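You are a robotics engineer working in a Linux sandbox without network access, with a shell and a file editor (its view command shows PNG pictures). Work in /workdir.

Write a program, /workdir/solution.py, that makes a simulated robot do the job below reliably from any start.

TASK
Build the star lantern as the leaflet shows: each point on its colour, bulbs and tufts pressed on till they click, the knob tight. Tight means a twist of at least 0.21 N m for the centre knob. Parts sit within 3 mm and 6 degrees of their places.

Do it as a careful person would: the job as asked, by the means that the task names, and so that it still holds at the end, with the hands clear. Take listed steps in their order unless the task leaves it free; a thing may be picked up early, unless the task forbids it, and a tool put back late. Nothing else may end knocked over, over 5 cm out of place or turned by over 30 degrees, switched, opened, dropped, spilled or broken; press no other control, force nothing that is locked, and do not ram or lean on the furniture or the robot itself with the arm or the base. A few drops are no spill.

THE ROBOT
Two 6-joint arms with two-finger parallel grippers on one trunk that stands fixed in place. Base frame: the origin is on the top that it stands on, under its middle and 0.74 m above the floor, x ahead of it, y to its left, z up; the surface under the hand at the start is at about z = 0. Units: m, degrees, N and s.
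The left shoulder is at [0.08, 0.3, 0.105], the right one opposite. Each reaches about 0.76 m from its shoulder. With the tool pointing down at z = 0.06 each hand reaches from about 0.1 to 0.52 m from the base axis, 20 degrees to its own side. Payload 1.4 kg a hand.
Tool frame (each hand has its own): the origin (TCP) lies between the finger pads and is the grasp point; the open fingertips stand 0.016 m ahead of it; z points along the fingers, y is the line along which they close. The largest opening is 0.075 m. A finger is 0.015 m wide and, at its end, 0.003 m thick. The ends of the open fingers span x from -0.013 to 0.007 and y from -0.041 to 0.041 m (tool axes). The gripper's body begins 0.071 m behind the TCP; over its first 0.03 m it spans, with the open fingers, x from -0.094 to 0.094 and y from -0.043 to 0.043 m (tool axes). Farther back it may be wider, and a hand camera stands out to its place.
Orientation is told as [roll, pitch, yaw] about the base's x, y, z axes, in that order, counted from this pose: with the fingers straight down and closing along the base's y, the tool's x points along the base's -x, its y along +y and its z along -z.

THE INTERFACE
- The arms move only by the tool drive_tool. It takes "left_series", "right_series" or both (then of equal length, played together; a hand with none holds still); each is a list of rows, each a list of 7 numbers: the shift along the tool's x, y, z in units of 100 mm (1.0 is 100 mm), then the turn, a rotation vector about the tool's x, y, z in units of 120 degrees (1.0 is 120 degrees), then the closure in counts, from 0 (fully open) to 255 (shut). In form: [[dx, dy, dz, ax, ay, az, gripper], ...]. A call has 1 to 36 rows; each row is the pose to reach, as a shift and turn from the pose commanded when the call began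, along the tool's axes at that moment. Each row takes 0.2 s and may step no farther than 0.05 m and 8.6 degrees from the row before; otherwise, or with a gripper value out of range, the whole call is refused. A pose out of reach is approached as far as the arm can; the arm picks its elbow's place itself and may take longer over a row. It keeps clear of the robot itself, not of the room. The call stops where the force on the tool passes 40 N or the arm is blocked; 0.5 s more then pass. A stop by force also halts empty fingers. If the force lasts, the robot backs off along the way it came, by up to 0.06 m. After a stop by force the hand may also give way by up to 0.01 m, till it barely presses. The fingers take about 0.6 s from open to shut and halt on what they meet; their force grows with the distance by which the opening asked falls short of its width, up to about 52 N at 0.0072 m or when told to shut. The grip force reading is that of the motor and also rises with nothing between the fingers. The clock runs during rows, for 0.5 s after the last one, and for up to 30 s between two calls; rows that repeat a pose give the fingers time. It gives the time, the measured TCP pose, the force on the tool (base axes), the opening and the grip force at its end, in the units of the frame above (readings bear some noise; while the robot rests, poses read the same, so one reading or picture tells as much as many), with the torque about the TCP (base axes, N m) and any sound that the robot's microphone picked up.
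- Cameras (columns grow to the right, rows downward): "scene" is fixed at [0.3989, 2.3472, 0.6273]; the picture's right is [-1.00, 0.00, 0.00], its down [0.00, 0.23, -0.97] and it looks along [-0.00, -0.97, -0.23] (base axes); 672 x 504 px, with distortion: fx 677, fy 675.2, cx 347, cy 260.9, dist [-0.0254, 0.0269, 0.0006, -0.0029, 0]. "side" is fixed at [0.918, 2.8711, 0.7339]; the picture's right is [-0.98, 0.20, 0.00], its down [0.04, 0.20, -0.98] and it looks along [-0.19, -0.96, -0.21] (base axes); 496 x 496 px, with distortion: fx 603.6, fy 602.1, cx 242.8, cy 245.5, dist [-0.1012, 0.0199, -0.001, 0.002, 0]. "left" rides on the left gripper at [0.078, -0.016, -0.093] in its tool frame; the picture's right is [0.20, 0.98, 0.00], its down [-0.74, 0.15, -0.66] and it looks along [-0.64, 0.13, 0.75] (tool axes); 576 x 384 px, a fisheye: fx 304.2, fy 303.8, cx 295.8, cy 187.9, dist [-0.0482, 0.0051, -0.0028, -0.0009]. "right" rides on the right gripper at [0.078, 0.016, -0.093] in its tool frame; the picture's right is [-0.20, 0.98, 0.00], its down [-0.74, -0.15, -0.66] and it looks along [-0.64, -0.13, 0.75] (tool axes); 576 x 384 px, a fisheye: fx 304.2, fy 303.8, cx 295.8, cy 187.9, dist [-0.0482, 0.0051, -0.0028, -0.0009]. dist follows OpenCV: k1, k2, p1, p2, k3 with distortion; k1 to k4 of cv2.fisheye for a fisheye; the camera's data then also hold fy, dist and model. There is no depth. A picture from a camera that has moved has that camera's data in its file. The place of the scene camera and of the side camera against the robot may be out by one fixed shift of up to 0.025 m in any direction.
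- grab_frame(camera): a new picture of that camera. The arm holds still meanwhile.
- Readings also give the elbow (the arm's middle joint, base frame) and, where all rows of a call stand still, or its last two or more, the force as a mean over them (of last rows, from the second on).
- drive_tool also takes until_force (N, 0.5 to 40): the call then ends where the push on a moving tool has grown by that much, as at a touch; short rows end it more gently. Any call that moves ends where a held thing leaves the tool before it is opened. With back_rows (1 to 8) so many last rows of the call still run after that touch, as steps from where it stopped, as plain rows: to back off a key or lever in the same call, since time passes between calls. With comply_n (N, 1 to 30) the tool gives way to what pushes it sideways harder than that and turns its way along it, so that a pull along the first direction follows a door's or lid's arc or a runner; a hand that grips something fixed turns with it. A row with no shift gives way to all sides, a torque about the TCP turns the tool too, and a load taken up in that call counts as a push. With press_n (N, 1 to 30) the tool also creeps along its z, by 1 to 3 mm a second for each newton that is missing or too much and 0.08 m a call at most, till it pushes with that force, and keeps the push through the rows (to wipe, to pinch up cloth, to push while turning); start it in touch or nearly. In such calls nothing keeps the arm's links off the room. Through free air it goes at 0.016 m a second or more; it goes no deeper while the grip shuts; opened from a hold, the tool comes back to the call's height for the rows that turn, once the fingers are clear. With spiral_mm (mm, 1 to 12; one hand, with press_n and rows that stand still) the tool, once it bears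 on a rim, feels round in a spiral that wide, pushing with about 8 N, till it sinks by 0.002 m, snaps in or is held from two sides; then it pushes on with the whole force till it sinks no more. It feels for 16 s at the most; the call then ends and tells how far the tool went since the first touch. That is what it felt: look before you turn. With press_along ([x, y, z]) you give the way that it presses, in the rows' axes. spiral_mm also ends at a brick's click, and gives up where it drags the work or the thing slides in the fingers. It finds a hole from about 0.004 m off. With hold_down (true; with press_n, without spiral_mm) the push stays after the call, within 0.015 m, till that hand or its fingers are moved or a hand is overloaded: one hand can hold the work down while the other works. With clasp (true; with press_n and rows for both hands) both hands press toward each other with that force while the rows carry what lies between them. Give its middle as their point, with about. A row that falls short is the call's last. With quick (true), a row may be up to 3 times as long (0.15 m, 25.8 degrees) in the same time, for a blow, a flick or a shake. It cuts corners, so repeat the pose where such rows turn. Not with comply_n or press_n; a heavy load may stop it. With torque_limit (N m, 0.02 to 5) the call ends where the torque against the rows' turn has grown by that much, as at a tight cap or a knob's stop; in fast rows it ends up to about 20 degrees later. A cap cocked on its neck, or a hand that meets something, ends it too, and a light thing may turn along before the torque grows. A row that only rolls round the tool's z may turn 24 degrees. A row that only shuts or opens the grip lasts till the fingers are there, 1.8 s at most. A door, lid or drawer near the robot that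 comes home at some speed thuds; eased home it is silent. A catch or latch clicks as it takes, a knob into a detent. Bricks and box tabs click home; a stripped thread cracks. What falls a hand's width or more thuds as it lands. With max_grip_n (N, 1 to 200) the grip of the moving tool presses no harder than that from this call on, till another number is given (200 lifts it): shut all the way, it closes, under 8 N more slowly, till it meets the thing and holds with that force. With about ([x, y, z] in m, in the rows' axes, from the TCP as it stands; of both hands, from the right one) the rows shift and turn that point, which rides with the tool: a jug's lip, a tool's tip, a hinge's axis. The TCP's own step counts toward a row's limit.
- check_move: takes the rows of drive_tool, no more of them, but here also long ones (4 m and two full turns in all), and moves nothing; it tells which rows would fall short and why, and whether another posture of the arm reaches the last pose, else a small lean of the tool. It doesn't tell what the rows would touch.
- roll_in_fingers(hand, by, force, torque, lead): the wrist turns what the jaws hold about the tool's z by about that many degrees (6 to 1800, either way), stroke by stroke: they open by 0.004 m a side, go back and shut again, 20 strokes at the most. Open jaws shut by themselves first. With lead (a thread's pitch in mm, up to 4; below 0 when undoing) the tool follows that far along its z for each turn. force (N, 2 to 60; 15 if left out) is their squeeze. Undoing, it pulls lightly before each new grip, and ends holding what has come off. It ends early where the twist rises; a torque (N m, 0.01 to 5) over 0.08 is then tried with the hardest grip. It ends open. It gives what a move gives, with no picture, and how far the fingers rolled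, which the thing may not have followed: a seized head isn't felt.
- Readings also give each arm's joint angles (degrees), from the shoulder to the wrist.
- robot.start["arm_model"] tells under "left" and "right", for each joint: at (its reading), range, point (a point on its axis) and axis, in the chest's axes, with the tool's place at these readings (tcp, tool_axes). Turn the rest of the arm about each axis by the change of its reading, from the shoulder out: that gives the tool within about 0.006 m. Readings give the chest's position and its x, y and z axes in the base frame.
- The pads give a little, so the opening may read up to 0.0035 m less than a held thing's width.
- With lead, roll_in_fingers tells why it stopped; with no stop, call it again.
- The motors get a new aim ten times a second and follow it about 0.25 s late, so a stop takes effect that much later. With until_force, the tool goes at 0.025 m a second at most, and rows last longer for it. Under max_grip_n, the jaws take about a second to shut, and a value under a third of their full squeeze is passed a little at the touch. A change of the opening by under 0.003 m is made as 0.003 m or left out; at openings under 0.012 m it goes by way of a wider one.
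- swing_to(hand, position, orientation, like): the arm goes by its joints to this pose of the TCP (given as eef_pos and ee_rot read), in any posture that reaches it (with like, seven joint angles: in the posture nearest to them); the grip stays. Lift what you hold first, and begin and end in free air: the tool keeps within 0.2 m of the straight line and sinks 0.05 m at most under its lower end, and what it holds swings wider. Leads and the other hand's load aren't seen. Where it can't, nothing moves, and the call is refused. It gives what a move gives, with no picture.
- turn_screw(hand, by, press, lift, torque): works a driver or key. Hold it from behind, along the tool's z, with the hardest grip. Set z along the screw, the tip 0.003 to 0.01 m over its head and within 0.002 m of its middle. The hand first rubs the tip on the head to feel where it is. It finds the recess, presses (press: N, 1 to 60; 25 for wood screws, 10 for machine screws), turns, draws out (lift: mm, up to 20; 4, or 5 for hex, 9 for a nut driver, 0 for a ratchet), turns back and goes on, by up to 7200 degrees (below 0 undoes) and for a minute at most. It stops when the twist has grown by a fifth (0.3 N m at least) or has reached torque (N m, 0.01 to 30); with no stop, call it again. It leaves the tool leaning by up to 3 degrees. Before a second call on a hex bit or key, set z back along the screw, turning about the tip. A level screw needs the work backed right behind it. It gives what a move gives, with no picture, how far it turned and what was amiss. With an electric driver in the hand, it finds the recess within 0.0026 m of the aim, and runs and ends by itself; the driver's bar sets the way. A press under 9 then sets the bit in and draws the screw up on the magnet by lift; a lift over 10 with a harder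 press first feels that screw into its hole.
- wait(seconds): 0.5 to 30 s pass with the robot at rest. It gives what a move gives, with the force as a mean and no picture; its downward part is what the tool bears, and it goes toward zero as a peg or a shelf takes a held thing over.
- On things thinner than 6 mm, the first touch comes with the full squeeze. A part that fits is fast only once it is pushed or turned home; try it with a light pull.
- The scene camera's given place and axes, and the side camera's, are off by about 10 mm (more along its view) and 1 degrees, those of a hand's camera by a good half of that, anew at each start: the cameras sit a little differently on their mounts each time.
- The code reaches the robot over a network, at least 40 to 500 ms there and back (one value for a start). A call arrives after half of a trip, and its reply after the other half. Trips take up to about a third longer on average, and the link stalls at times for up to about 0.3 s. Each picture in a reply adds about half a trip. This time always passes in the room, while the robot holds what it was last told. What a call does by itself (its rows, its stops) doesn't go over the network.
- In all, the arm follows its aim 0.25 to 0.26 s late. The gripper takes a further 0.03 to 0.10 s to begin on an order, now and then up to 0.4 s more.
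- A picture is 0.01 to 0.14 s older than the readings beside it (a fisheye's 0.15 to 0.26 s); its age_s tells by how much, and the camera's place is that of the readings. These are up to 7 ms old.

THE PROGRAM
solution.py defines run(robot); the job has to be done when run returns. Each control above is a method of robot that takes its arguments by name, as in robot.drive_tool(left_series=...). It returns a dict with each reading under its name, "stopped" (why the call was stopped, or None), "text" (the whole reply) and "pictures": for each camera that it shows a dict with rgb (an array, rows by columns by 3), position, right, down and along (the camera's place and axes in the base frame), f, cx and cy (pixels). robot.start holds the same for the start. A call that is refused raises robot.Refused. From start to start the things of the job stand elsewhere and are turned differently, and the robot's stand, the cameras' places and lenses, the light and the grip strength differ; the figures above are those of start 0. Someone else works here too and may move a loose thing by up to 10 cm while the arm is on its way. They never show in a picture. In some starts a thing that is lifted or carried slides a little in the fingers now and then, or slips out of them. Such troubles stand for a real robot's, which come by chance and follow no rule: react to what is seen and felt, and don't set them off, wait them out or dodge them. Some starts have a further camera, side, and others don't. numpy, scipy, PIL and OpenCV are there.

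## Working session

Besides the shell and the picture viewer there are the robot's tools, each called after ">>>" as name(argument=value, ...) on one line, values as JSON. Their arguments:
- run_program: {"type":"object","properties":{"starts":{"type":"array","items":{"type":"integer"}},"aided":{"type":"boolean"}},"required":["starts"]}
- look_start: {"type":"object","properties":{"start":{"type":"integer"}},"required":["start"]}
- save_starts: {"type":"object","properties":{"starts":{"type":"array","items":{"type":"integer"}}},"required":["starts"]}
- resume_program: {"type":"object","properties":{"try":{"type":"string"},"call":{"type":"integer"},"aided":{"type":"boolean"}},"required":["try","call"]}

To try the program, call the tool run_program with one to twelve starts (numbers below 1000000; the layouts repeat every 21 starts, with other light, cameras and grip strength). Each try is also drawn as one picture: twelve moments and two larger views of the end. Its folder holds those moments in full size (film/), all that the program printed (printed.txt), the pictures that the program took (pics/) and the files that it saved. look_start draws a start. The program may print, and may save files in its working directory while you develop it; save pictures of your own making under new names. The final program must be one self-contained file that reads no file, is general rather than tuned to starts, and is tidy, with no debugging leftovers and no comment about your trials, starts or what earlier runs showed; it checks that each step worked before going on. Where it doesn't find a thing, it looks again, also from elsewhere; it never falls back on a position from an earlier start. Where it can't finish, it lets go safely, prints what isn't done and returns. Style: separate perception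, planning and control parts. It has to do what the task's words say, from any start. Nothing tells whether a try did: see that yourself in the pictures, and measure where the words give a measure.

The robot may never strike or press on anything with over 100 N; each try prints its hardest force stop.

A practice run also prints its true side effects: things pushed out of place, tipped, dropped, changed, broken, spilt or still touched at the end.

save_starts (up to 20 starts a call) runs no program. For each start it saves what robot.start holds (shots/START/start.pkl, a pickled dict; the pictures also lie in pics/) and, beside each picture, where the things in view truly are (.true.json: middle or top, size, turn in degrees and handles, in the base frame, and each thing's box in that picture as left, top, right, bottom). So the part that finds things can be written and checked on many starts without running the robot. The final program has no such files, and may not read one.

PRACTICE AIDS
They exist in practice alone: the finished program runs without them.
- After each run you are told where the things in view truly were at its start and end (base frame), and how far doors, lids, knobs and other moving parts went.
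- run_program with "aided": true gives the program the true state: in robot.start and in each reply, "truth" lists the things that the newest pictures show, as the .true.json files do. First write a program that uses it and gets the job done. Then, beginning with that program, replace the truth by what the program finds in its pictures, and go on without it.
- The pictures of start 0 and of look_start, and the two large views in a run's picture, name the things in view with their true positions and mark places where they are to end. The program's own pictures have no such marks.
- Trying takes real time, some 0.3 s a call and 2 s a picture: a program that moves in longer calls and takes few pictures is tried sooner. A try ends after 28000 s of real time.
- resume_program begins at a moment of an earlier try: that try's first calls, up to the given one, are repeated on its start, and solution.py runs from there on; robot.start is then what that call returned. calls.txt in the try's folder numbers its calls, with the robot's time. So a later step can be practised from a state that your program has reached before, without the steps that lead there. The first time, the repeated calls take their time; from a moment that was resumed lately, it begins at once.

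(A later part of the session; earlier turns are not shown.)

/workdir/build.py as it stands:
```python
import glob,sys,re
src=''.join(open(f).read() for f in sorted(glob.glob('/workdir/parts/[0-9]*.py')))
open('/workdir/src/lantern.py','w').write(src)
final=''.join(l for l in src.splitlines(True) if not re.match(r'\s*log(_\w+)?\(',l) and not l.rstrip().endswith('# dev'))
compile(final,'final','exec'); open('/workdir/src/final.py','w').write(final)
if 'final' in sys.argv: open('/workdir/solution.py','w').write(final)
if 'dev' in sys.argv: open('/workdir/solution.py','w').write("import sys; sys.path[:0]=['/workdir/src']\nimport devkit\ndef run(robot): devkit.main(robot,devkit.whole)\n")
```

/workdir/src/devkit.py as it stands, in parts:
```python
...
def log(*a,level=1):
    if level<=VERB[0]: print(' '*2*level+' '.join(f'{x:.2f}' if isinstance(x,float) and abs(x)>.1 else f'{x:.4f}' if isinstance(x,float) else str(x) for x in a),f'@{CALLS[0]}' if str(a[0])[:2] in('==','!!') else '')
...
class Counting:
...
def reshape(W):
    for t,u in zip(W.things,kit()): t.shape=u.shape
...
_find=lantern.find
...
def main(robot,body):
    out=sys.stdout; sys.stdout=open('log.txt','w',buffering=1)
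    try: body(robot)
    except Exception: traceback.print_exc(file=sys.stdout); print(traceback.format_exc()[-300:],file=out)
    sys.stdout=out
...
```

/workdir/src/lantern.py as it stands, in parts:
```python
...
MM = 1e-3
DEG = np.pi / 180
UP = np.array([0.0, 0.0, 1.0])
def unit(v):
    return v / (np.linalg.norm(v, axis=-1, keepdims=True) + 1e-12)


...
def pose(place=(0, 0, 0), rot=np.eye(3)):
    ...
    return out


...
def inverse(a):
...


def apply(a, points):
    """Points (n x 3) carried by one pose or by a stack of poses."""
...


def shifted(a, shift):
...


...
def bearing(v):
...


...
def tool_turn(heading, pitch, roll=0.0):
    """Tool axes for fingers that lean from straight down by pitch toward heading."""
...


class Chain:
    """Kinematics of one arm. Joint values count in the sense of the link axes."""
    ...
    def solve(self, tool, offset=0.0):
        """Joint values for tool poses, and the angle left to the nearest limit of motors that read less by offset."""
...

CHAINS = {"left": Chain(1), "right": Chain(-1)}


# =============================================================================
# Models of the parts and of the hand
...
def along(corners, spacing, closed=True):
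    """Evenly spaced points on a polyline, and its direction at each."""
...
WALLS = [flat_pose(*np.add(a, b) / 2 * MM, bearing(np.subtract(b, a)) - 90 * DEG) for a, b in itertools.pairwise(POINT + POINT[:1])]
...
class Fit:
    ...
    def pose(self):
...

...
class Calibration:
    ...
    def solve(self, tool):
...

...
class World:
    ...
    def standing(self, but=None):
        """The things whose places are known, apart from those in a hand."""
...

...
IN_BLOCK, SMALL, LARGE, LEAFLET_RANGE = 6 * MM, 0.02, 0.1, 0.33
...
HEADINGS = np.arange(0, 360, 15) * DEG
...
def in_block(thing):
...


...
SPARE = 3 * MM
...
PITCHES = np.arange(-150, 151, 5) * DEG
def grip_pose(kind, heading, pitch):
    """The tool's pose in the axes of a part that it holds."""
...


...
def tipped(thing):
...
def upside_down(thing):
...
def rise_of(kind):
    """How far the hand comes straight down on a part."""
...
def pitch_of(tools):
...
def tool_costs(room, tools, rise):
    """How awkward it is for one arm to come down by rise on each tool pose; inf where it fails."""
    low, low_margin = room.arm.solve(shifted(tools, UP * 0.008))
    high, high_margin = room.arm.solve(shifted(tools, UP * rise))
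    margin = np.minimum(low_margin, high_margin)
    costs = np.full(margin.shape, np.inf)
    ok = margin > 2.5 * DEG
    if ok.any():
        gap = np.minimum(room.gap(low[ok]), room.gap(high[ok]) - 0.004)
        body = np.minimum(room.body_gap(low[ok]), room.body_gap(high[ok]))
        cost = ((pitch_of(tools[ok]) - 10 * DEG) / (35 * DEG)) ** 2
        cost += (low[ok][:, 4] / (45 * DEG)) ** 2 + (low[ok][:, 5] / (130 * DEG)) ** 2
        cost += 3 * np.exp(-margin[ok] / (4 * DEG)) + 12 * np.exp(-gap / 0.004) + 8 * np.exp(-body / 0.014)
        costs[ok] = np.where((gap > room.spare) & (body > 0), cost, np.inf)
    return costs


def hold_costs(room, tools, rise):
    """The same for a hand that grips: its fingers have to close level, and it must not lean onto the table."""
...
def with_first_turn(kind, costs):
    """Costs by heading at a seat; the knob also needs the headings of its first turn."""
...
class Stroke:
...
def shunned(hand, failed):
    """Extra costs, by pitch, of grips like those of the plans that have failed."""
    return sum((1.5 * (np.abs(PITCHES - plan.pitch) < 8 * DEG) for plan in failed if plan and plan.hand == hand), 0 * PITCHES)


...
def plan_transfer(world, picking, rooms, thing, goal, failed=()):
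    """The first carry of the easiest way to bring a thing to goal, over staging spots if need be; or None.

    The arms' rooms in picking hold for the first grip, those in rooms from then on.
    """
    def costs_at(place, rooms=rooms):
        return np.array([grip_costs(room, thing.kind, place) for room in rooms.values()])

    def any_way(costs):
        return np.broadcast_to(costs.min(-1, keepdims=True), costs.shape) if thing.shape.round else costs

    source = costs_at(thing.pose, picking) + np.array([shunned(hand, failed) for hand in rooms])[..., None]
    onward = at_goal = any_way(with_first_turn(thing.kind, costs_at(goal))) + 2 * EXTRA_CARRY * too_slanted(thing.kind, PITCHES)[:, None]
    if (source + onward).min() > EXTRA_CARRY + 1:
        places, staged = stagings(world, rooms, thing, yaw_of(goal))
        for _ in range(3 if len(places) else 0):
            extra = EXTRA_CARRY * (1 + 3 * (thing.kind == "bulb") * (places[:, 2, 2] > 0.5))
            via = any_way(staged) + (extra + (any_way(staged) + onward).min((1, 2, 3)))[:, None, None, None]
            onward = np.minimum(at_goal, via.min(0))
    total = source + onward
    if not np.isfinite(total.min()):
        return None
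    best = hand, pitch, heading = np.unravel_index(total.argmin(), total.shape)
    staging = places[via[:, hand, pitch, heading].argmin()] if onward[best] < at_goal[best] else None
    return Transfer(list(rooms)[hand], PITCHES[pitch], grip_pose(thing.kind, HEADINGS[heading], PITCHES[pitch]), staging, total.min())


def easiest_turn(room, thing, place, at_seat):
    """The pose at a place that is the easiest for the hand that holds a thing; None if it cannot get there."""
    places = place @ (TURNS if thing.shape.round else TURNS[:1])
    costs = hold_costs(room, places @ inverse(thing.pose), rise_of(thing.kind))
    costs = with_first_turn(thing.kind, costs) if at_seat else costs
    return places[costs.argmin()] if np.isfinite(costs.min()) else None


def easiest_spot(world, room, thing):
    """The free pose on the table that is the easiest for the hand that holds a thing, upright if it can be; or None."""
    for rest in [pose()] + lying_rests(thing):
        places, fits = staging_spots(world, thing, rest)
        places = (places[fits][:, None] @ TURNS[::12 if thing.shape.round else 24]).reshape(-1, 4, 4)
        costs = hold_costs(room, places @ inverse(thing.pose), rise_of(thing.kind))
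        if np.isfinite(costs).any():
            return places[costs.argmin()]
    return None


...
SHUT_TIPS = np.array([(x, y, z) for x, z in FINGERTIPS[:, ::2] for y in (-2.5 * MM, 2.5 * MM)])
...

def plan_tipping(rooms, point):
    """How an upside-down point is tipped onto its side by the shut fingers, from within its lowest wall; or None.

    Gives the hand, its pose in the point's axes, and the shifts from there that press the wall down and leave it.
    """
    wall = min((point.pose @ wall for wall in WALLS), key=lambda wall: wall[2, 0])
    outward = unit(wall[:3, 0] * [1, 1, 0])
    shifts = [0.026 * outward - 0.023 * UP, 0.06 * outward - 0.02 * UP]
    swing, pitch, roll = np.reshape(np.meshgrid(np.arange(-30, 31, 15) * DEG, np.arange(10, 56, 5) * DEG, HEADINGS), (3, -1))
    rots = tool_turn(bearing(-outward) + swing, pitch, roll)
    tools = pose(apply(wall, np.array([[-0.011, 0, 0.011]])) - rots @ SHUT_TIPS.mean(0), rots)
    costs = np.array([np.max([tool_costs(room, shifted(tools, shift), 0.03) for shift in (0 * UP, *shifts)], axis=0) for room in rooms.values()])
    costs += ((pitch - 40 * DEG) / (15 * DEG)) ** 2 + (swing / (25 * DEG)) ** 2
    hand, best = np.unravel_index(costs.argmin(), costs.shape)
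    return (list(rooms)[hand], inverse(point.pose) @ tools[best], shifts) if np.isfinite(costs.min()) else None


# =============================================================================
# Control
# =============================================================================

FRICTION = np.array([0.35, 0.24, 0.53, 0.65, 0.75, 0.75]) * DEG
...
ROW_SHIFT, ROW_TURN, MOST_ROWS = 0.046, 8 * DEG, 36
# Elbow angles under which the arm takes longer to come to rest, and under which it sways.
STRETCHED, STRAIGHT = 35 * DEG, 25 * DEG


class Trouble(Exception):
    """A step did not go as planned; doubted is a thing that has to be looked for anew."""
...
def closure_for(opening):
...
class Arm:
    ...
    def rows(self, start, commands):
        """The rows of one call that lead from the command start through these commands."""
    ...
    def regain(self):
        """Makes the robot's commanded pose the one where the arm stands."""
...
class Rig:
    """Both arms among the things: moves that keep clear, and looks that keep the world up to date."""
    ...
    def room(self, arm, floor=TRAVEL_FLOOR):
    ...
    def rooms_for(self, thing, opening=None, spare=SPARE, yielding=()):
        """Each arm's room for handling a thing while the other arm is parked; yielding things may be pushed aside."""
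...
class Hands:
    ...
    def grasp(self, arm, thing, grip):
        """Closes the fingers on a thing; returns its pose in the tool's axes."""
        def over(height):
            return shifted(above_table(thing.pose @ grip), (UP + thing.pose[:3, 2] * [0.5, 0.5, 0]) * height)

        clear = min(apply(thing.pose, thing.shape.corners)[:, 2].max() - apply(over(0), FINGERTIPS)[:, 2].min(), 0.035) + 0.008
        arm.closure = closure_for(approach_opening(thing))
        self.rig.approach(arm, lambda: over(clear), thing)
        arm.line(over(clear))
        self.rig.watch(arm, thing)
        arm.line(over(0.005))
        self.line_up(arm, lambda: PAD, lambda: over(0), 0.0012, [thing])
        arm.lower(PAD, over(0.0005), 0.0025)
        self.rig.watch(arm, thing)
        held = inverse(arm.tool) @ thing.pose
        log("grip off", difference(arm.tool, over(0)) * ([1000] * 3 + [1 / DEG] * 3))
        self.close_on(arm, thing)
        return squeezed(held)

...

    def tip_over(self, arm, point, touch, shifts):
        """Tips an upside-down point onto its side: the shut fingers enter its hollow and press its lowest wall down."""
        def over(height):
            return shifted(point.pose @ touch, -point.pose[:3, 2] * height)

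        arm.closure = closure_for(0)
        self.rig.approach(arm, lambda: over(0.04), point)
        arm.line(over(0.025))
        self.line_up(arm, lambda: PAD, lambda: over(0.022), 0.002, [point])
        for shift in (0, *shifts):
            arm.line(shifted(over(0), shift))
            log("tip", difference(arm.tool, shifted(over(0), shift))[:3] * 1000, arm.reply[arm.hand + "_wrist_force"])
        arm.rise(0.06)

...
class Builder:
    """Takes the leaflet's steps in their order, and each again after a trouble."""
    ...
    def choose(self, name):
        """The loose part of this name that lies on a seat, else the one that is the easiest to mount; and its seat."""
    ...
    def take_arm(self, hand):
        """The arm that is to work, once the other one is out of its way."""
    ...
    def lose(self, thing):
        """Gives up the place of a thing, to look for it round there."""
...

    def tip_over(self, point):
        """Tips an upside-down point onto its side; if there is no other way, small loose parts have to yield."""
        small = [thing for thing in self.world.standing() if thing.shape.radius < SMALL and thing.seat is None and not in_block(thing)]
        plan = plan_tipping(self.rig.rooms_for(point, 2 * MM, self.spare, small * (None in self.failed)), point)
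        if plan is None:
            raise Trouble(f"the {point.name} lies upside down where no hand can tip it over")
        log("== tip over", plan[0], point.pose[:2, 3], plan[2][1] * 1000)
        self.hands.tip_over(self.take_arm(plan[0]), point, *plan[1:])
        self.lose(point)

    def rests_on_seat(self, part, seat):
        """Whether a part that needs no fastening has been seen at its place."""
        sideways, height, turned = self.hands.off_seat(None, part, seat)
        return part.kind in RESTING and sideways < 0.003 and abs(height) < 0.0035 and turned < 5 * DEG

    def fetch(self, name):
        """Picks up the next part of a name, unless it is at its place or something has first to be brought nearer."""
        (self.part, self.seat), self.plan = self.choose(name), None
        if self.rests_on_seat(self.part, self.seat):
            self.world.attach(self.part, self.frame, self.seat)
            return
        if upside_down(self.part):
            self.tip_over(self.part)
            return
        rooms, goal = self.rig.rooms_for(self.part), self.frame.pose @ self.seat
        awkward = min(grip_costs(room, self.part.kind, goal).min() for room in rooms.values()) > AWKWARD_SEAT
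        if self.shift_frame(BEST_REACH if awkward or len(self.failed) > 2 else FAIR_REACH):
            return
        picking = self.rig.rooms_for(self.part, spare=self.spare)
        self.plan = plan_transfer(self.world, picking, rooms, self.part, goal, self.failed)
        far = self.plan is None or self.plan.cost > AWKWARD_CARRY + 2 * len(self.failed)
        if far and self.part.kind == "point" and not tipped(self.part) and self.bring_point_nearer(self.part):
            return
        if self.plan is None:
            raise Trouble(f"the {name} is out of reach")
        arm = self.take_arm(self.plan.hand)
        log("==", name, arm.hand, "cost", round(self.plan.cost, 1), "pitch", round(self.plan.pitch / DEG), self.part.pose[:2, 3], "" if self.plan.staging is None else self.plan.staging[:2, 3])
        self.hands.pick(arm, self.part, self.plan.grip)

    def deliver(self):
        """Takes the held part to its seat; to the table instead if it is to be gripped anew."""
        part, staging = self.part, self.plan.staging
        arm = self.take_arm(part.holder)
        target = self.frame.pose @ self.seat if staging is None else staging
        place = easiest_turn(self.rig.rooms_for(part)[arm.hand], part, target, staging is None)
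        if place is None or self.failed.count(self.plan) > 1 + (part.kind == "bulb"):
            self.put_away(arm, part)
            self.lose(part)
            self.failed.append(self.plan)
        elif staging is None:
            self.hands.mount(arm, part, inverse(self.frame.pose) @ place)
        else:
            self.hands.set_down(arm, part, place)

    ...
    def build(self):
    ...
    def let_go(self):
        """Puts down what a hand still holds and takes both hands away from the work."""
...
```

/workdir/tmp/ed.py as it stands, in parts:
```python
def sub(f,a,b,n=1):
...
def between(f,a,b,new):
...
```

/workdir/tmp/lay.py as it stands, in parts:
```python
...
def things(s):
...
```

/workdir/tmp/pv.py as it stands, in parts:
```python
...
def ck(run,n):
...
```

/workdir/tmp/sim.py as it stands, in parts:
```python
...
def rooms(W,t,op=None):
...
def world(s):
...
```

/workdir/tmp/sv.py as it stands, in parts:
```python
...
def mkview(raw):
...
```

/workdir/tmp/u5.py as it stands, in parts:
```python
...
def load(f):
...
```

```bash
cd /workdir && sed -n '1,215p' parts/20_shapes.py | grep -v '^$' | sed -n '/^class Shape/,/^def frame_shape/p' | head -110; grep -n "POINT_TOP\|^WALLS\|^KITE\|def point_shape" -A3 parts/20_shapes.py | head -70
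```

```text
class Shape:
    """What a thing looks like and what room it takes, in its own axes.
    crispness is the share of its edges that a picture has to bear out;
    rests are the poses in which it may lie over the origin once it has fallen over;
    underside is a shape whose edges count only in a view from below or from the side.
    """
    def __init__(self, spacing, round_about_z=False, crispness=0.55):
        self.spacing, self.round, self.crispness = spacing * MM, round_about_z, crispness
        self.bodies, self.faces, self.rounds, self.lines, self.spots, self.halo, self.rests = ([] for _ in range(7))
        self.underside = None
    def solid(self, cloud):
        self.bodies.append(cloud)
        self.faces.append(half_spaces(cloud))
    def turned(self, profile, colour, centre=(0, 0), rims=()):
        """Adds a convex turned body that is seen by its silhouette and its rims."""
        self.solid(lathe(profile, centre, 8))
        self.rounds.append((lathe(profile, centre, 32), colour))
        for rim in rims:
            self.line(lathe([rim], centre, 32), spacing=3 * MM)
    def line(self, corners, colour=None, closed=True, spacing=None):
        """Adds an edge; with a colour, that colour lies on its left."""
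        self.lines.append((*along(corners, spacing or self.spacing, closed), colour))
    def paint(self, points, colour):
        self.spots.append((np.asarray(points), colour))
    def surround(self, points):
        """Adds places that show bare wood while the thing stands by itself."""
        self.halo.append((points, "wood"))
    def topple(self, tilt, side=0.0):
        """Adds a rest in which the shape is tilted toward the side with that bearing."""
        rot = turn(1, tilt) @ turn(2, -side)
        low, high = np.percentile(np.vstack(self.bodies) @ rot.T, (0, 100), axis=0)
        self.rests.append(pose(-np.r_[(low + high)[:2] / 2, low[2]], rot))
    @cached_property
    def corners(self):
        return np.vstack(self.bodies)
    @cached_property
    def radius(self):
        return np.hypot(*self.corners.T[:2]).max()
    @cached_property
    def extent(self):
        return np.linalg.norm(self.corners, axis=1).max()
    @cached_property
    def height(self):
        return self.corners[:, 2].max()
    def edges(self, eye):
        """Points, directions and inner colours of all edges, as seen from eye."""
        pieces = [self] + [self.underside] * bool(self.underside and unit(eye)[2] < 0.2)
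        found = [line for piece in pieces for line in piece.lines]
        found += [(*along(outline(cloud, eye), min(self.spacing, 3 * MM)), c) for piece in pieces for cloud, c in piece.rounds]
        inner = [np.full(len(p), COLOURS.index(c) if c else -1) for p, _, c in found]
        return np.vstack([f[0] for f in found]), np.vstack([f[1] for f in found]), np.concatenate(inner)
def spun(points, angle):
    return np.asarray(points, float) @ turn(2, angle)[:2, :2].T
SOCKET_AT, STUD_AT = 66.0, 135.0
PLATE = [(137.2, 0), (57.4, 34.6), (26.4, 12.1), (26.4, -12.1), (57.4, -34.6)]
def frame_shape():
178:POINT_TOP, HANDLE_TOP, HANDLE_END = 47.8, 63.4, 5.2
179-# The middle of each wall's open edge, with x pointing out of the wall.
180:WALLS = [flat_pose(*np.add(a, b) / 2 * MM, bearing(np.subtract(b, a)) - 90 * DEG) for a, b in itertools.pairwise(POINT + POINT[:1])]
181:TURNED_OVER = pose(UP * POINT_TOP * MM, turn(0, 180 * DEG))
182-
183-
184:def point_shape(colour):
185-    """A star point: origin under its grip, x toward its tip."""
186-    shape = Shape(4, crispness=0.68)
187:    shape.solid(prism(POINT, 0, POINT_TOP))
188:    shape.rounds.append((prism(POINT, 0, POINT_TOP), colour))
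189:    shape.line(level(POINT, POINT_TOP))
190:    shape.turned([(7.85, POINT_TOP), (7.85, 58.6), (HANDLE_END, HANDLE_TOP)], None)
191:    shape.paint(along(level(np.array(POINT) * 0.75, POINT_TOP), 12 * MM)[0], colour)
192:    shape.paint(along(level(POINT, POINT_TOP * 0.25), 20 * MM)[0], colour)
193-    shape.paint(along(level(np.array(POINT) * 0.5, 0), 28 * MM)[0], "dark")
194-    shape.paint(along(level(np.add(POINT, HOLLOW) / 2, 1.6), 25 * MM)[0], colour)
195-    shape.underside = Shape(4)
--
200:        shape.topple(180 * DEG - np.arctan2(HANDLE_TOP - POINT_TOP, wall[:3, 0] @ wall[:3, 3] / MM - HANDLE_END), yaw_of(wall))
201-    return shape
202-
203-
```

```bash
cd /workdir/tmp && cp -r ../parts parts_v9 && cat ed.py && cat > e20.py <<'E'
from ed import *
sub('55','''    ok = margin > 2.5 * DEG
''','''    ok = margin > np.interp(room.spare, (0, SPARE), (1, 2.5)) * DEG
''')
sub('55','''        cost += (low[ok][:, 4] / (45 * DEG)) ** 2 + (low[ok][:, 5] / (130 * DEG)) ** 2
''','''        cost += (low[ok][:, 4] / (45 * DEG)) ** 2 + (low[ok][:, 5] / (130 * DEG)) ** 2
        cost += ((STRETCHED - low[ok][:, 2]).clip(0) / (10 * DEG)) ** 2
''')
sub('55','''    return sum((1.5 * (np.abs(PITCHES - plan.pitch) < 8 * DEG) for plan in failed if plan and plan.hand == hand), 0 * PITCHES)
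''','''    return sum((np.interp(np.abs(PITCHES - plan.pitch), (0, 13 * DEG), (1.8, 0)) for plan in failed if plan and plan.hand == hand), 0 * PITCHES)
''')
sub('55','''    source = costs_at(thing.pose, picking) + np.array([shunned(hand, failed) for hand in rooms])[..., None]
''','''    doubts = np.array([shunned(hand, failed) for hand in rooms])[..., None]
    source = costs_at(thing.pose, picking) + doubts
''')
sub('55','''(extra + (any_way(staged) + onward).min((1, 2, 3)))''','''(extra + (any_way(staged) + doubts + onward).min((1, 2, 3)))''')
sub('70','''easiest_turn(self.rig.rooms_for(part)[arm.hand], part,''','''easiest_turn(self.rig.rooms_for(part, spare=SPARE / 3)[arm.hand], part,''')
sub('60','''# Elbow angles under which the arm takes longer to come to rest, and under which it sways.
STRETCHED, STRAIGHT = 35 * DEG, 25 * DEG
''','')
sub('10','''CHAINS = {"left": Chain(1), "right": Chain(-1)}
''','''CHAINS = {"left": Chain(1), "right": Chain(-1)}
# Elbow angles under which an arm takes longer to come to rest, and under which it sways.
STRETCHED, STRAIGHT = 35 * DEG, 25 * DEG
''')
E
python e20.py && cd .. && python build.py dev && cd tmp && python u12.py | grep "left\|right"; sed -n '176,202p' ../parts/20_shapes.py; cat ../parts/67_survey.py | sed -n '/^def inspect/,$p'
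```

```text
def sub(f,a,b,n=1):
    f='/workdir/'+f if '/' in f else __import__('glob').glob(f'/workdir/parts/{f}*')[0]
    s=open(f).read(); assert s.count(a)>=1,(f,a); open(f,'w').write(s.replace(a,b) if n==0 else s.replace(a,b,n))
def between(f,a,b,new):
    f='/workdir/'+f if '/' in f else __import__('glob').glob(f'/workdir/parts/{f}*')[0]
    s=open(f).read(); i=s.index(a); j=s.index(b,i) if b else len(s); open(f,'w').write(s[:i]+new+s[j:])
left [(40, np.float64(3.4)), (45, np.float64(3.5)), (50, np.float64(4.5)), (55, np.float64(6.1))]
right [(45, np.float64(6.8))]
POINT = [(80.8, 0), (-10.0, 39.1), (-44.0, 14.5), (-44.0, -14.5), (-10.0, -39.1)]
HOLLOW = [(73.2, 0), (-9.6, 35.7), (-41.0, 13.0), (-41.0, -13.0), (-9.6, -35.7)]
POINT_TOP, HANDLE_TOP, HANDLE_END = 47.8, 63.4, 5.2
# The middle of each wall's open edge, with x pointing out of the wall.
WALLS = [flat_pose(*np.add(a, b) / 2 * MM, bearing(np.subtract(b, a)) - 90 * DEG) for a, b in itertools.pairwise(POINT + POINT[:1])]
TURNED_OVER = pose(UP * POINT_TOP * MM, turn(0, 180 * DEG))


def point_shape(colour):
    """A star point: origin under its grip, x toward its tip."""
    shape = Shape(4, crispness=0.68)
    shape.solid(prism(POINT, 0, POINT_TOP))
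    shape.rounds.append((prism(POINT, 0, POINT_TOP), colour))
    shape.line(level(POINT, POINT_TOP))
    shape.turned([(7.85, POINT_TOP), (7.85, 58.6), (HANDLE_END, HANDLE_TOP)], None)
    shape.paint(along(level(np.array(POINT) * 0.75, POINT_TOP), 12 * MM)[0], colour)
    shape.paint(along(level(POINT, POINT_TOP * 0.25), 20 * MM)[0], colour)
    shape.paint(along(level(np.array(POINT) * 0.5, 0), 28 * MM)[0], "dark")
    shape.paint(along(level(np.add(POINT, HOLLOW) / 2, 1.6), 25 * MM)[0], colour)
    shape.underside = Shape(4)
    shape.underside.line(level(POINT, 0))
    shape.underside.line(level(HOLLOW, 0))
    for wall in WALLS:
        shape.topple(90 * DEG, yaw_of(wall))
        shape.topple(180 * DEG - np.arctan2(HANDLE_TOP - POINT_TOP, wall[:3, 0] @ wall[:3, 3] / MM - HANDLE_END), yaw_of(wall))
    return shape
```

```bash
cd /workdir/tmp && cat > u13.py <<'E'
from cs import *
B=ck('053_start253',1007); W=B.world
part,seat=B.choose('tuft'); goal=B.frame.pose@seat
for h,room in B.rig.rooms_for(part).items():
  for p in (30,35,38,40,42,45,50,55):
    tools=goal@grip_pose('tuft',HEADINGS,np.array(p*DEG)); c=hold_costs(room,tools,.04)
    lo,ml=room.arm.solve(shifted(tools,UP*.008)); hi,mh=room.arm.solve(shifted(tools,UP*.04))
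    k=c.argmin() if np.isfinite(c.min()) else np.argmax(np.minimum(ml,mh)-.1*np.abs(lo[:,5])); s=slice(k,k+1)
    print(h,p,np.isfinite(c).sum(),round(c[k],1),lo[k]/DEG,'m',round(ml[k]/DEG,1),round(mh[k]/DEG,1),'gap',room.gap(lo[s])*1000,room.gap(hi[s])*1000)
E
python u13.py; grep -a -A12 "== tuft left cost 4.40" ../runs/053_start253/log.txt >/dev/null; grep -a "held\|seat tuft" ../runs/053_start253/log.txt | tail -16; sed -n '1020,1030p' ../runs/053_start253/calls.txt | cut -c1-200
```

```text
left 30 0 inf [-33.71  72.98  13.76  64.07  -1.82  -4.22] m -1.0 -1.0 gap [-2.22] [6.14]
left 35 0 inf [-33.84  73.14  13.76  58.93  -2.25  -4.15] m -1.0 -1.0 gap [-1.14] [19.95]
left 38 0 inf [-33.92  64.28  32.31  46.25  -2.51  -4.09] m 5.2 -1.0 gap [-5.57] [23.5]
left 40 1 3.4 [-31.82  60.75  40.02  40.59   8.28   9.18] m 7.8 3.2 gap [9.08] [22.28]
left 42 1 3.0 [-31.69  57.44  47.26  34.67   8.68   8.98] m 10.2 7.1 gap [8.14] [17.96]
left 45 1 3.5 [-29.11  57.91  47.37  34.48  21.09  21.91] m 10.2 7.3 gap [7.61] [20.37]
left 50 2 4.5 [-28.4   52.87  59.65  22.42  23.38  20.56] m 14.3 12.4 gap [5.89] [21.39]
left 55 2 6.1 [-27.72  49.56  69.05  11.38  25.57  18.93] m 17.4 15.9 gap [4.34] [20.89]
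right 30 0 inf [25.62 57.19 42.89 51.21 -2.81 -4.43] m 8.7 4.2 gap [-11.21] [7.65]
right 35 0 inf [25.47 49.77 58.26 38.26 -3.26 -4.29] m 13.8 11.3 gap [-13.4] [-1.12]
right 38 0 inf [25.38 46.48 65.38 31.44 -3.54 -4.19] m 16.2 14.1 gap [-14.46] [-6.33]
right 40 0 inf [25.32 44.59 69.63 27.1  -3.72 -4.11] m 17.6 15.7 gap [-15.41] [-9.58]
right 42 1 3.7 [ 19.04  58.11  43.71  53.13 -34.13 -48.61] m 9.0 5.0 gap [8.78] [18.06]
right 45 1 6.8 [ 18.29  55.38  50.06  47.53 -36.7  -48.02] m 11.1 8.2 gap [3.87] [11.51]
right 50 0 inf [25.01 37.71 87.12  6.5  -4.61 -3.61] m 23.5 22.1 gap [-12.44] [-14.22]
right 55 0 inf [24.86 35.62 94.22 -3.51 -5.03 -3.28] m 25.8 24.6 gap [-13.48] [-16.55]
  seat tuft [-179.27  179.54  -11.63    0.04    0.07    0.  ]
  held [-0.64  0.    0.97 -0.03 -0.98 -0.18] 
  seat tuft [-179.32  178.37  -11.58    0.04    0.07    0.  ]
  held [ 0.45  0.    0.92 -0.07 -0.6  -0.36] 
  seat tuft [-178.76  178.74  -11.57    0.03    0.08    0.  ]
  held [-0.05  0.04  1.54  0.04 -0.71  0.31] 
  seat tuft [-179.13  179.62  -11.54    0.03    0.08    0.  ]
  held [ 1.61  0.06  2.42  0.02 -0.25  0.18] 
  seat tuft [-178.72  178.79  -11.55    0.04    0.07    0.  ]
  held [-0.03  0.02 -0.15  0.05 -0.91  0.3 ] 
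  seat tuft [-179.98  179.1   -11.59    0.03    0.07    0.  ]
  held [ 1.23  0.01  1.12 -0.07 -0.42 -0.38] 
  seat tuft [-178.14  179.    -11.56    0.04    0.08    0.  ]
  held [ 0.33  0.03  1.25 -0.08 -0.83 -0.46] 
  seat tuft [-179.8   178.67  -11.54    0.04    0.08    0.  ]
  held [-0.24  0.03  1.88 -0.06 -0.69 -0.25] 
1020 2092.0 s drive_tool
1021 2092.4 s grab_frame
1022 2095.5 s drive_tool
1023 2095.8 s grab_frame
1024 2099.7 s drive_tool
1025 2101.6 s drive_tool
1026 2103.1 s drive_tool
1027 2104.5 s drive_tool
1028 2106.6 s drive_tool
1029 2109.3 s drive_tool
1030 2109.6 s grab_frame
```

```bash
cd /workdir/tmp && cat > e21.py <<'E'
from ed import *
sub('55','''((STRETCHED - low[ok][:, 2]).clip(0) / (10 * DEG)) ** 2''','''((STRETCHED - np.minimum(low, high)[ok][:, 2]).clip(0) / (10 * DEG)) ** 2''')
between('55','''    costs = hold_costs(room, places @ inverse(thing.pose), rise_of(thing.kind))
    costs = with_first''','''

def easiest_spot''','''    for rise in (rise_of(thing.kind), rise_of(thing.kind) - 0.015):
        costs = hold_costs(room, places @ inverse(thing.pose), rise)
        costs = with_first_turn(thing.kind, costs) if at_seat else costs
        if np.isfinite(costs.min()):
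            return places[costs.argmin()]
    return None
''')
E
python e21.py && cd .. && python build.py dev && cd tmp && python u12.py | grep "left\|right"; cat ../parts/67_survey.py | sed -n '95,181p'; cat u2.py | head -30
```

```text
left [(40, np.float64(4.1)), (45, np.float64(3.5)), (50, np.float64(4.5)), (55, np.float64(6.1))]
right [(45, np.float64(6.8))]
            self.seen *= 0.5
        return False

    def inspect(self, thing, arms):
        """Looks at a thing from close by and from several sides, and finds it anew in those pictures alone."""
        rig, views = self.rig, []
        for _ in range(4):
            eyes = [self.world.camera(view)[:3, 3] for view in views]
            offers = [(*close_ups(self.world, rig.room(arm), rig.samples[arm.hand], thing, eyes, rig.rng), arm) for arm in arms]
            choices, _, arm = max(offers, key=lambda offer: offer[1].max(initial=0))
            with suppress(Trouble):
                rig.go(arm, choices)
            views.append(self.take(arm))
        area = apply(thing.pose, thing.shape.corners).mean(0)[:2, None] + np.array([-1, 1]) * (0.025 + thing.shape.radius / 2)
        self.world.forget(thing)
        log_views(self.world, views, thing, area)
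        find(self.world, views, [thing], area, fallen=True)

    def calibrate(self, arm, count):
        """Learns an arm's errors from pictures of the frame taken in different postures."""
        for _ in range(count):
            with suppress(Trouble):
                self.rig.face(arm, self.rig.frame, self.rig.samples[arm.hand])
            self.take(arm)
        with suppress(Trouble):
            self.rig.park(arm, SEARCH_FLOOR)


def place_block(rig):
    """The block lies under the row of bulbs that stand in it."""
    row = np.array([thing.pose[:3, 3] for thing in rig.world.standing() if in_block(thing)])
    if len(row) > 1 and (rig.block.pose is None or not taken([rig.block], row).all()):
        direction = np.linalg.svd(row - row.mean(0))[2][0]
        rig.world.put(rig.block, flat_pose(*row.mean(0)[:2], bearing(direction)), np.zeros(6))


def find_all(rig, survey):
    world, arms = rig.world, list(rig.arms.values())
    if not survey.find_frame(arms, 24):
        raise Trouble("the frame is not to be seen")
    if not survey.find_things([rig.leaflet], arms, (0, 1, 2, 3, 6, 12)):
        raise Trouble("the leaflet is not to be seen")
    for arm in arms:
        survey.calibrate(arm, 5)
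        survey.find_again(rig.leaflet)
    survey.find_things([thing for thing in world.things if thing.name in SEATS], arms, (9, 5, 5, 5, 5))
    place_block(rig)
    for thing in world.things:
        thing.home = None if thing.pose is None else thing.pose[:3, 3]


def look_round(rig):
    """Calibrates both arms and finds all things; begins anew if the frame is moved meanwhile."""
    survey = Survey(rig)
    for arm in rig.arms.values():
        rig.samples[arm.hand] = survey.take(arm)
        rig.world.fit_mount(rig.samples[arm.hand])
    for arm in rig.arms.values():
        arm.travel([arm.angles, PARKED])
    for _ in range(3):
        with suppress(Missing):
            return find_all(rig, survey)
        log("!! frame moved in survey")
        survey = Survey(rig)
        for thing in rig.world.things:
            if thing is not rig.leaflet:
                rig.world.forget(thing)
    return find_all(rig, survey)


def look_for(rig, things, near=None):
    """Finds things of one kind anew: first round a place, then on the whole table."""
    arms = list(rig.arms.values())
    for area in ([near[:2, None] + [-0.17, 0.17]] if near is not None else []) + [AREA]:
        survey = Survey(rig, area, fallen=True)
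        if things[0] is rig.frame:
            found = survey.find_frame(arms, 10)
            if found:
                survey.calibrate(rig.arms[survey.views[-1].hand], 2)
        else:
            found = survey.find_things(things, arms, (12, 8, 8) if area is AREA else (4, 4))
        if found:
            break
    if things[0].kind == "bulb":
        place_block(rig)
    if all(thing.pose is None for thing in things):
        raise Trouble(f"the {things[0].name} is not to be seen")
from cs import *
import time
ims=[]
for f in sys.argv[1:]:
    W,raws,i,area,tr=pickle.load(open(f,'rb')); reshape(W); t=W.things[i]
    if t.kind!='point': continue
    views=[mkview(r) for r in raws]; t0=time.time(); ok=devkit._find(W,views,[t],area,True)
    print(f[8:],t.name[:5],ok,f'{time.time()-t0:.0f}s',None if not ok else (np.r_[t.pose[:3,3]*1000,lean_of(t.pose)/DEG].round()),[(round(float(o[0]),2),round(lean_of(o[1])/DEG)) for o in devkit.OFFERS[0][:5]],flush=True)
    c=np.r_[area.mean(1),.03]
    for v in views:
        im=cv2.resize(np.asarray(v.raw[1]['rgb'])[:,:,::-1],None,fx=2,fy=2,interpolation=cv2.INTER_CUBIC); u=W.in_sight(v,c[None])[0][0]
        if ok:
            P=W.relative(v,t)[0]; e=inverse(P)[:3,3]; pts=t.shape.edges(e)[0]; pts=pts[~hidden(pts,e,t.shape.faces)]
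            for p in v.picture.project(apply(P,pts)): cv2.circle(im,(int((p[0]*2+.5)*16),int((p[1]*2+.5)*16)),18,(255,0,255),-1,cv2.LINE_AA,4)
        ims.append(cv2.warpAffine(im,np.array([[1,0,220-2*u[0]],[0,1,220-2*u[1]]],float),(440,440)))
cv2.imwrite('a.png',sheet(ims[:12],4))
```

```bash
cd /workdir/tmp && cat > e22.py <<'E'
from ed import *
between('57','def plan_tipping(',None,'''def plan_tipping(rooms, point):
    """How the shut fingers tip a point; or None.

    One on its head goes onto its side, pressed down from within its lowest wall; one on its side is rolled onto
    its foot by its top wall. Gives the hand, its pose in the point's axes, and the shifts that it makes from there.
    """
    walls = sorted((point.pose @ wall for wall in WALLS), key=lambda wall: wall[2, 0])
    if upside_down(point):
        spot, outward, widest, way = apply(walls[0], np.array([[-0.011, 0, 0.011]])), walls[0][:3, 0], 30, ((26, 23), (60, 20))
    else:
        spot, outward, widest, way = apply(walls[-1], np.array([[0, 0, 0.008]])), -point.pose[:3, 2], 120, ((0, 5), (22, 7), (42, 18), (58, 34), (80, 34))
    outward = unit(outward * [1, 1, 0])
    shifts = [(out * outward - down * UP) * MM for out, down in way]
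    swing, pitch, roll = np.reshape(np.meshgrid(np.arange(-widest, widest + 1, 15) * DEG, np.arange(10, 71, 5) * DEG, HEADINGS), (3, -1))
    rots = tool_turn(bearing(-outward) + swing, pitch, roll)
    tools = pose(spot - rots @ SHUT_TIPS.mean(0), rots)
    costs = np.array([np.max([tool_costs(room, shifted(tools, shift), 0.03) for shift in (0 * UP, *shifts)], axis=0) for room in rooms.values()])
    costs += ((pitch - 40 * DEG) / (15 * DEG)) ** 2 + (swing / (0.8 * widest * DEG)) ** 2
    hand, best = np.unravel_index(costs.argmin(), costs.shape)
    return (list(rooms)[hand], inverse(point.pose) @ tools[best], shifts) if np.isfinite(costs.min()) else None
''')
between('68','    def tip_over(','        arm.closure','''    def tip_over(self, arm, point, touch, shifts):
        """Tips a point with the shut fingers: they come down on a wall, through its hollow if it is upside down, and take that along."""
        def over(height):
            return shifted(point.pose @ touch, (-point.pose[:3, 2] if upside_down(point) else UP) * height)

''')
between('70','    def tip_over(','    def rests_on_seat','''    def tip_over(self, point):
        """Tips a fallen point toward its foot; returns whether it did. If there is no other way, small loose parts have to yield."""
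        small = [thing for thing in self.world.standing() if thing.shape.radius < SMALL and thing.seat is None and not in_block(thing)]
        plan = plan_tipping(self.rig.rooms_for(point, 2 * MM, self.spare, small * (None in self.failed)), point)
        if plan:
            log("== tip over", plan[0], point.pose[:2, 3], plan[2][1] * 1000, pitch_of(point.pose @ plan[1]) / DEG)
            self.hands.tip_over(self.take_arm(plan[0]), point, *plan[1:])
            self.lose(point)
        return plan is not None

''')
sub('70','''        if upside_down(self.part):
            self.tip_over(self.part)
            return
''','''        if upside_down(self.part) and self.tip_over(self.part):
            return
''')
sub('70','''        if self.plan is None:
            raise Trouble(f"the {name} is out of reach")
''','''        if self.plan is None and self.part.kind == "point" and tipped(self.part) and self.tip_over(self.part):
            return
        if self.plan is None:
            raise Trouble(f"the {name} is out of reach")
''')
E
python e22.py && cd .. && python build.py dev && cat solution.py && cd tmp && cat > u14.py <<'E'
from cs import *
import time
B=ck('053_start268',259)
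W,raws,i,area,tr=pickle.load(open('/workdir/runs/053_start268/insp_0320.pkl','rb')); reshape(W); t=W.things[i]
views=[mkview(r) for r in raws]; devkit._find(W,views,[t],area,True); print(t.pose)
B.world=B.rig.world=W
t0=time.time(); p=plan_tipping(B.rig.rooms_for(t,2*MM),t); print(time.time()-t0)
if p: T=t.pose@p[1]; print(p[0],T,pitch_of(T)/DEG,np.array(p[2])*1000, W.arms[p[0]].solve(T)[0]/DEG)
E
python u14.py
```

```text
import sys; sys.path[:0]=['/workdir/src']
import devkit
def run(robot): devkit.main(robot,devkit.whole)
[[ 0.84  0.36  0.41  0.65]
 [ 0.38  0.16 -0.91 -0.11]
 [-0.4   0.92  0.    0.03]
 [ 0.    0.    0.    1.  ]]
4.810060024261475
right [[-0.35  0.69  0.63  0.63]
 [ 0.92  0.38  0.1  -0.13]
 [-0.17  0.62 -0.77  0.08]
 [ 0.    0.    0.    1.  ]] 12.252937236765082 [[ -0.     0.    -5.  ]
 [ -9.06  20.05  -7.  ]
 [-17.29  38.28 -18.  ]
 [-23.88  52.86 -34.  ]
 [-32.93  72.91 -34.  ]] [13.62 46.86 61.75 32.19  2.61 78.44]
```

```bash
cd /workdir && sed -n '318,324p' runs/053_start268/calls.txt && cat > solution.py <<'E'
import sys; sys.path[:0]=['/workdir/src']
import devkit
from devkit import *
def body(robot):
    old,_=pickle.load(open('/workdir/runs/053_start268/ck259.pkl','rb'))
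    W,raws,i,area,tr=pickle.load(open('/workdir/runs/053_start268/insp_0320.pkl','rb')); reshape(W); CALLS[0]=323
    B=Builder(Rig(Counting(robot),W)); B.rig.samples=old.rig.samples; B.steps=old.steps[:1]
    for a in B.rig.arms.values(): a.closure=closure_for(a.opening); a.regain()
    B.last_seen['red point']=np.array([.66,-.11,0])
    try: B.build(); print('DONE')
    except (Trouble,robot.Refused) as e: print('GIVE UP',e,B.steps)
    B.let_go()
def run(robot): devkit.main(robot,body)
E
```

```text
318 719.8 s grab_frame
319 723.3 s drive_tool
320 723.7 s grab_frame
321 755.5 s drive_tool
322 757.7 s drive_tool
323 760.4 s drive_tool
324 765.8 s drive_tool
```

>>> resume_program(try="053_start268", call=323)

```text
start 268: the program ran to its end; ended at 1232 s after 149 calls; force stops 0; side effects: none; picture: runs/054_start268/film.png
truly, at the start (base frame, m): star frame middle [0.482, -0.041, 0.039], turned 179.0 degrees; red star point middle [0.789, -0.043, 0.032], turned 5.0 degrees; yellow star point middle [0.265, -0.116, 0.032], turned -98.0 degrees; green star point middle [0.761, -0.168, 0.032], turned -3.0 degrees; blue star point middle [0.757, 0.083, 0.032], turned -2.0 degrees; white star point middle [0.146, -0.122, 0.032], turned -91.0 degrees; centre rosette middle [0.038, -0.117, 0.009], turned 169.0 degrees; lantern bulb middle [0.357, 0.162, 0.022], turned 163.0 degrees; lantern bulb middle [0.317, 0.175, 0.022], turned 163.0 degrees; lantern bulb middle [0.277, 0.187, 0.022], turned 163.0 degrees; lantern bulb middle [0.236, 0.2, 0.022], turned 163.0 degrees; tinsel tuft middle [0.286, 0.031, 0.014], turned 165.0 degrees; tinsel tuft middle [0.23, 0.052, 0.014], turned -167.0 degrees; tinsel tuft middle [0.222,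 0.005, 0.014], turned 171.0 degrees; tinsel tuft middle [0.172, 0.094, 0.014], turned -155.0 degrees; tinsel tuft middle [0.103, 0.09, 0.014], turned 144.0 degrees
truly, at the end (base frame, m): star frame middle [0.466, -0.055, 0.039], turned -180.0 degrees; red star point middle [0.467, -0.133, 0.038], turned -90.0 degrees; yellow star point middle [0.386, -0.075, 0.038], turned -162.0 degrees; green star point middle [0.763, -0.169, 0.032], turned -4.0 degrees; blue star point middle [0.757, 0.083, 0.032], turned -2.0 degrees; white star point middle [0.146, -0.122, 0.032], turned -91.0 degrees; centre rosette middle [0.038, -0.117, 0.009], turned 169.0 degrees; lantern bulb middle [0.466, -0.115, 0.03], turned 132.0 degrees; lantern bulb middle [0.505, 0.005, 0.03], turned 142.0 degrees; lantern bulb middle [0.427, 0.004, 0.03], turned 124.0 degrees; lantern bulb middle [0.529, -0.069, 0.03], turned 100.0 degrees; tinsel tuft middle [0.286, 0.031, 0.014], turned 165.0 degrees; tinsel tuft middle [0.23, 0.052, 0.014], turned -167.0 degrees; tinsel tuft middle [0.222, 0.005, 0.014], turned 171.0 degrees; tinsel tuft middle [0.172, 0.094, 0.014], turned -155.0 degrees; tinsel tuft middle [0.103, 0.09, 0.014], turned 144.0 degrees
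```

```bash
cd /workdir && grep -a -v "fit #\|trim" runs/054_start268/log.txt | cut -c1-170 | head -60
```

```text
  !! knocked away [] @334
   find red point 4 views [array([ 672., -156.,   32.,   90.])] True [0.04 0.03 0.02] 15s
   find red point 4 views [array([ 651., -110.,   32.,   90.])] True [0.08 0.05 0.04] 19s
  seat point [196.15   7.16  26.57  91.73 -35.2   70.18]
  == tip over right [ 0.65 -0.11] [-9.17 20.   -7.  ] 12.25 @342
  miss 1.08 
  tip [ 1.67 -0.48  5.05] [0.1, 0.8, 4.3] 
  tip [5.97 1.5  9.02] [0.6, -1.0, 4.4] 
  tip [-1.21 -1.22  4.26] [8.2, 1.6, -2.1] 
  tip [ 0.01 -0.18  0.47] [-1.4, -0.7, 2.2] 
  tip [ 0.66 -0.49  1.5 ] [0.6, -0.4, 3.7] 
  tip [0.17 0.14 0.75] [12.7, 6.0, -0.6] 
  !! knocked away [] @361
   find red point 4 views [array([ 654., -104.,   32.,   90.])] True [0.08 0.08 0.08] 19s
   find red point 4 views [array([ 654., -105.,   32.,   90.])] True [0.12 0.08 0.07] 23s
  seat point [200.2   11.73  26.56  90.62 -36.81  68.48]
  == tip over right [ 0.65 -0.1 ] [-8.38 20.34 -7.  ] 12.25 @369
  miss 1.45 
  tip [ 0.61 -0.29  4.59] [-1.0, -0.4, 3.6] 
  tip [4.47 1.54 9.81] [1.0, -0.4, 4.6] 
  tip [3.23 1.32 8.89] [10.0, 2.9, 4.0] 
  tip [4.36 5.79 8.59] [0.4, -0.5, 3.3] 
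  tip [ 0.56 -0.11  1.75] [-0.5, -1.3, 4.0] 
  tip [0.13 0.6  2.58] [-10.1, -6.1, -0.2] 
  !! knocked away [] @388
   find red point 4 views [array([662., -94.,   0.,   0.])] True [0.14 0.13 0.1 ] 17s
   find red point 4 views [array([663., -94.,   0.,   0.])] True [0.11 0.1  0.05] 22s
  seat point [208.7   21.8   -5.37  -0.03  -0.15 101.78]
  == red point right cost 9.30 pitch 55 [ 0.66 -0.09] [0.43 0.16] @397
  miss 0.52 
  grip off [-0.45  0.7   1.37  0.14  0.15  0.2 ] 
  opening 0.0146 41.10 
  held [ 0.3  -0.15  1.12  0.08 -0.46 -0.62] 
  set down [-2.19 -1.68  0.18 -0.51  0.49  0.23] 
  seat point [-24.78 274.15  -5.58   0.09   0.11 117.57]
  == red point left cost 3.10 pitch 15 [0.43 0.16] [ 0.25 -0.07] @420
  miss 1.48 
  miss 0.67 
  grip off [0.   0.47 0.52 0.29 0.71 0.1 ] 
  opening 0.0146 51.40 
  held [-0.29 -0.12  0.68  0.22 -0.68  0.34] 
  set down [-0.73  3.82  1.28  1.    0.29  0.12] 
  seat point [-202.64   52.78   -5.83   -0.07   -0.06   29.52]
  == red point right cost 0.40 pitch 20 [ 0.25 -0.06]  @443
  miss 0.87 
  grip off [ 0.96 -0.65  0.53 -0.54  0.71 -0.01] 
  opening 0.0146 49.90 
  held [-0.48 -0.17  0.69  0.16 -1.39  0.19] 
  miss 2.14 
  seat point [-4.23 -9.99 14.17 -0.12  0.28  0.09]
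  seat point [ 0.1  -0.32 11.27 -0.04  0.02 -0.07]
  miss 1.26 
  miss 0.55 
  dipped point [-0.17 -0.87  3.85 -0.2   0.87 -0.04]
  seat point [-0.51 -0.62  2.79 -0.15  1.11 -0.07]
  seat point [ 0.   -1.03  1.61 -0.86 -1.13 -0.57]
checkpoint 471 left 0 cpu 156
DONE
```

```bash
cd /workdir && sed -i 's/np.array(\[\[0, 0, 0.008\]\])/np.array([[0, 0, 0.01]])/' parts/57_reach.py && python build.py dev && awk '/@902/{f=1} f' runs/053_start259/log.txt | grep -a -v "fit #\|trim" | cut -c1-120 | head -64
```

```text
  == tuft left cost 2.60 pitch 30 [ 0.23 -0.05]  @902
  miss 0.17 
  grip off [ 0.04  0.13 -1.13  0.51  0.27  0.23] 
  opening 0.0258 26.70 
  held [-1.21 -0.06 -0.93  0.13 -0.74  0.11] 
  seat tuft [ 0.38 -0.54 15.65 -0.42  0.12  0.  ]
  miss 0.36 
  dipped tuft [-0.29  0.08 10.51  0.01  0.54 -0.  ]
  seat tuft [ 1.67 -1.01 10.34 -0.22  0.18 -0.  ]
  seat tuft [-1.34  1.45 12.11  0.36  0.47  0.  ]
  slide? True [-0.52 -0.65  4.7   1.07 -0.84  5.56] 
  miss 1.31 
  miss 0.78 
  miss 0.17 
  dipped tuft [ 0.12  0.23  9.03  2.28  2.94 -0.  ]
  seat tuft [ 0.58 -0.22  8.77  2.27  2.96 -0.  ]
  seat tuft [-1.25 -0.17 17.01 -0.22 -0.11 -0.  ]
  miss 0.70 
  miss 0.65 
  miss 0.48 
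  dipped tuft [-1.16 -0.46  9.93  0.27  0.58 -0.  ]
  seat tuft [-1.05 -0.44  9.58  0.31  0.6  -0.  ]
  seat tuft [ 0.83  0.49 18.01 -0.06 -0.22  0.  ]
  miss 2.31 
  miss 0.26 
  dipped tuft [ 1.74 -0.21 10.16  0.14  0.51  0.  ]
  seat tuft [ 1.66 -0.06  9.75  0.28  0.64  0.  ]
  seat tuft [ 0.26  0.51 18.7  -0.61 -0.39  0.  ]
  miss 0.60 
  miss 0.37 
  dipped tuft [ 0.39  2.   10.01 -0.07  0.02  0.  ]
  seat tuft [0.22 2.2  9.49 0.02 0.13 0.  ]
  seat tuft [-1.13 -1.93 15.3   0.15  0.22 -0.  ]
  miss 1.66 
  miss 0.60 
  dipped tuft [ 0.61 -1.81 10.43  0.43  0.08  0.  ]
  seat tuft [ 0.41 -1.85  9.7   0.46  0.23  0.  ]
  seat tuft [-3.01 -0.32 16.79  0.04 -0.01  0.  ]
  miss 0.61 
  miss 0.31 
  dipped tuft [-3.38  0.09 10.39  0.45  0.37 -0.  ]
  seat tuft [-3.23  0.53 10.04  0.57  0.37  0.  ]
  seat tuft [ 1.2  -1.07 15.17  0.25  0.22 -0.  ]
  miss 2.67 
  miss 0.29 
  dipped tuft [ 3.26 -0.6   9.39  0.89 -0.2   0.  ]
  seat tuft [ 3.98 -0.45  0.8   1.41  0.09  0.  ]
    heard: snap @1021
  pressed 10 1 [2.1, -1.0, 8.9] 
checkpoint 1026 left 0 cpu 302
DONE
```

```bash
cd /workdir && cat > tmp/trials.py <<'E'
import glob,re,sys,collections
C=collections.defaultdict(collections.Counter); rows=[]
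for f in sorted(sum((glob.glob(f'/workdir/runs/{r}_*/log.txt') for r in sys.argv[1:]),[])):
    cur=None;n=0
    for l in list(open(f,errors='ignore'))+['== end']:
        s=l.strip()
        if s.startswith('=='):
            if cur and n:
                k=cur.split()[1]; k='point' if 'point' in cur else k; C[k][n]+=1
                if n>2: rows.append((f.split('/')[-2],n,cur[:70]))
            cur=s;n=0
        elif s.startswith('dipped'): n+=1
for k in C: print(k,sorted(C[k].items()))
for r in rows: print(*r)
E
python tmp/trials.py 052 053
```

```text
bulb [(1, 96), (2, 3), (3, 1)]
point [(1, 94), (2, 2)]
rosette [(1, 17), (2, 2)]
knob [(1, 19)]
tuft [(1, 81), (2, 10), (4, 2), (8, 1)]
052_start233 4 == tuft left cost 1.10 pitch 25 [ 0.24 -0.  ]  @955
052_start261 3 == bulb left cost 1.80 pitch 25 [0.31 0.16]  @173
053_start255 4 == tuft left cost 1.00 pitch 20 [ 0.18 -0.03]  @807
053_start259 8 == tuft left cost 2.60 pitch 30 [ 0.23 -0.05]  @902
```

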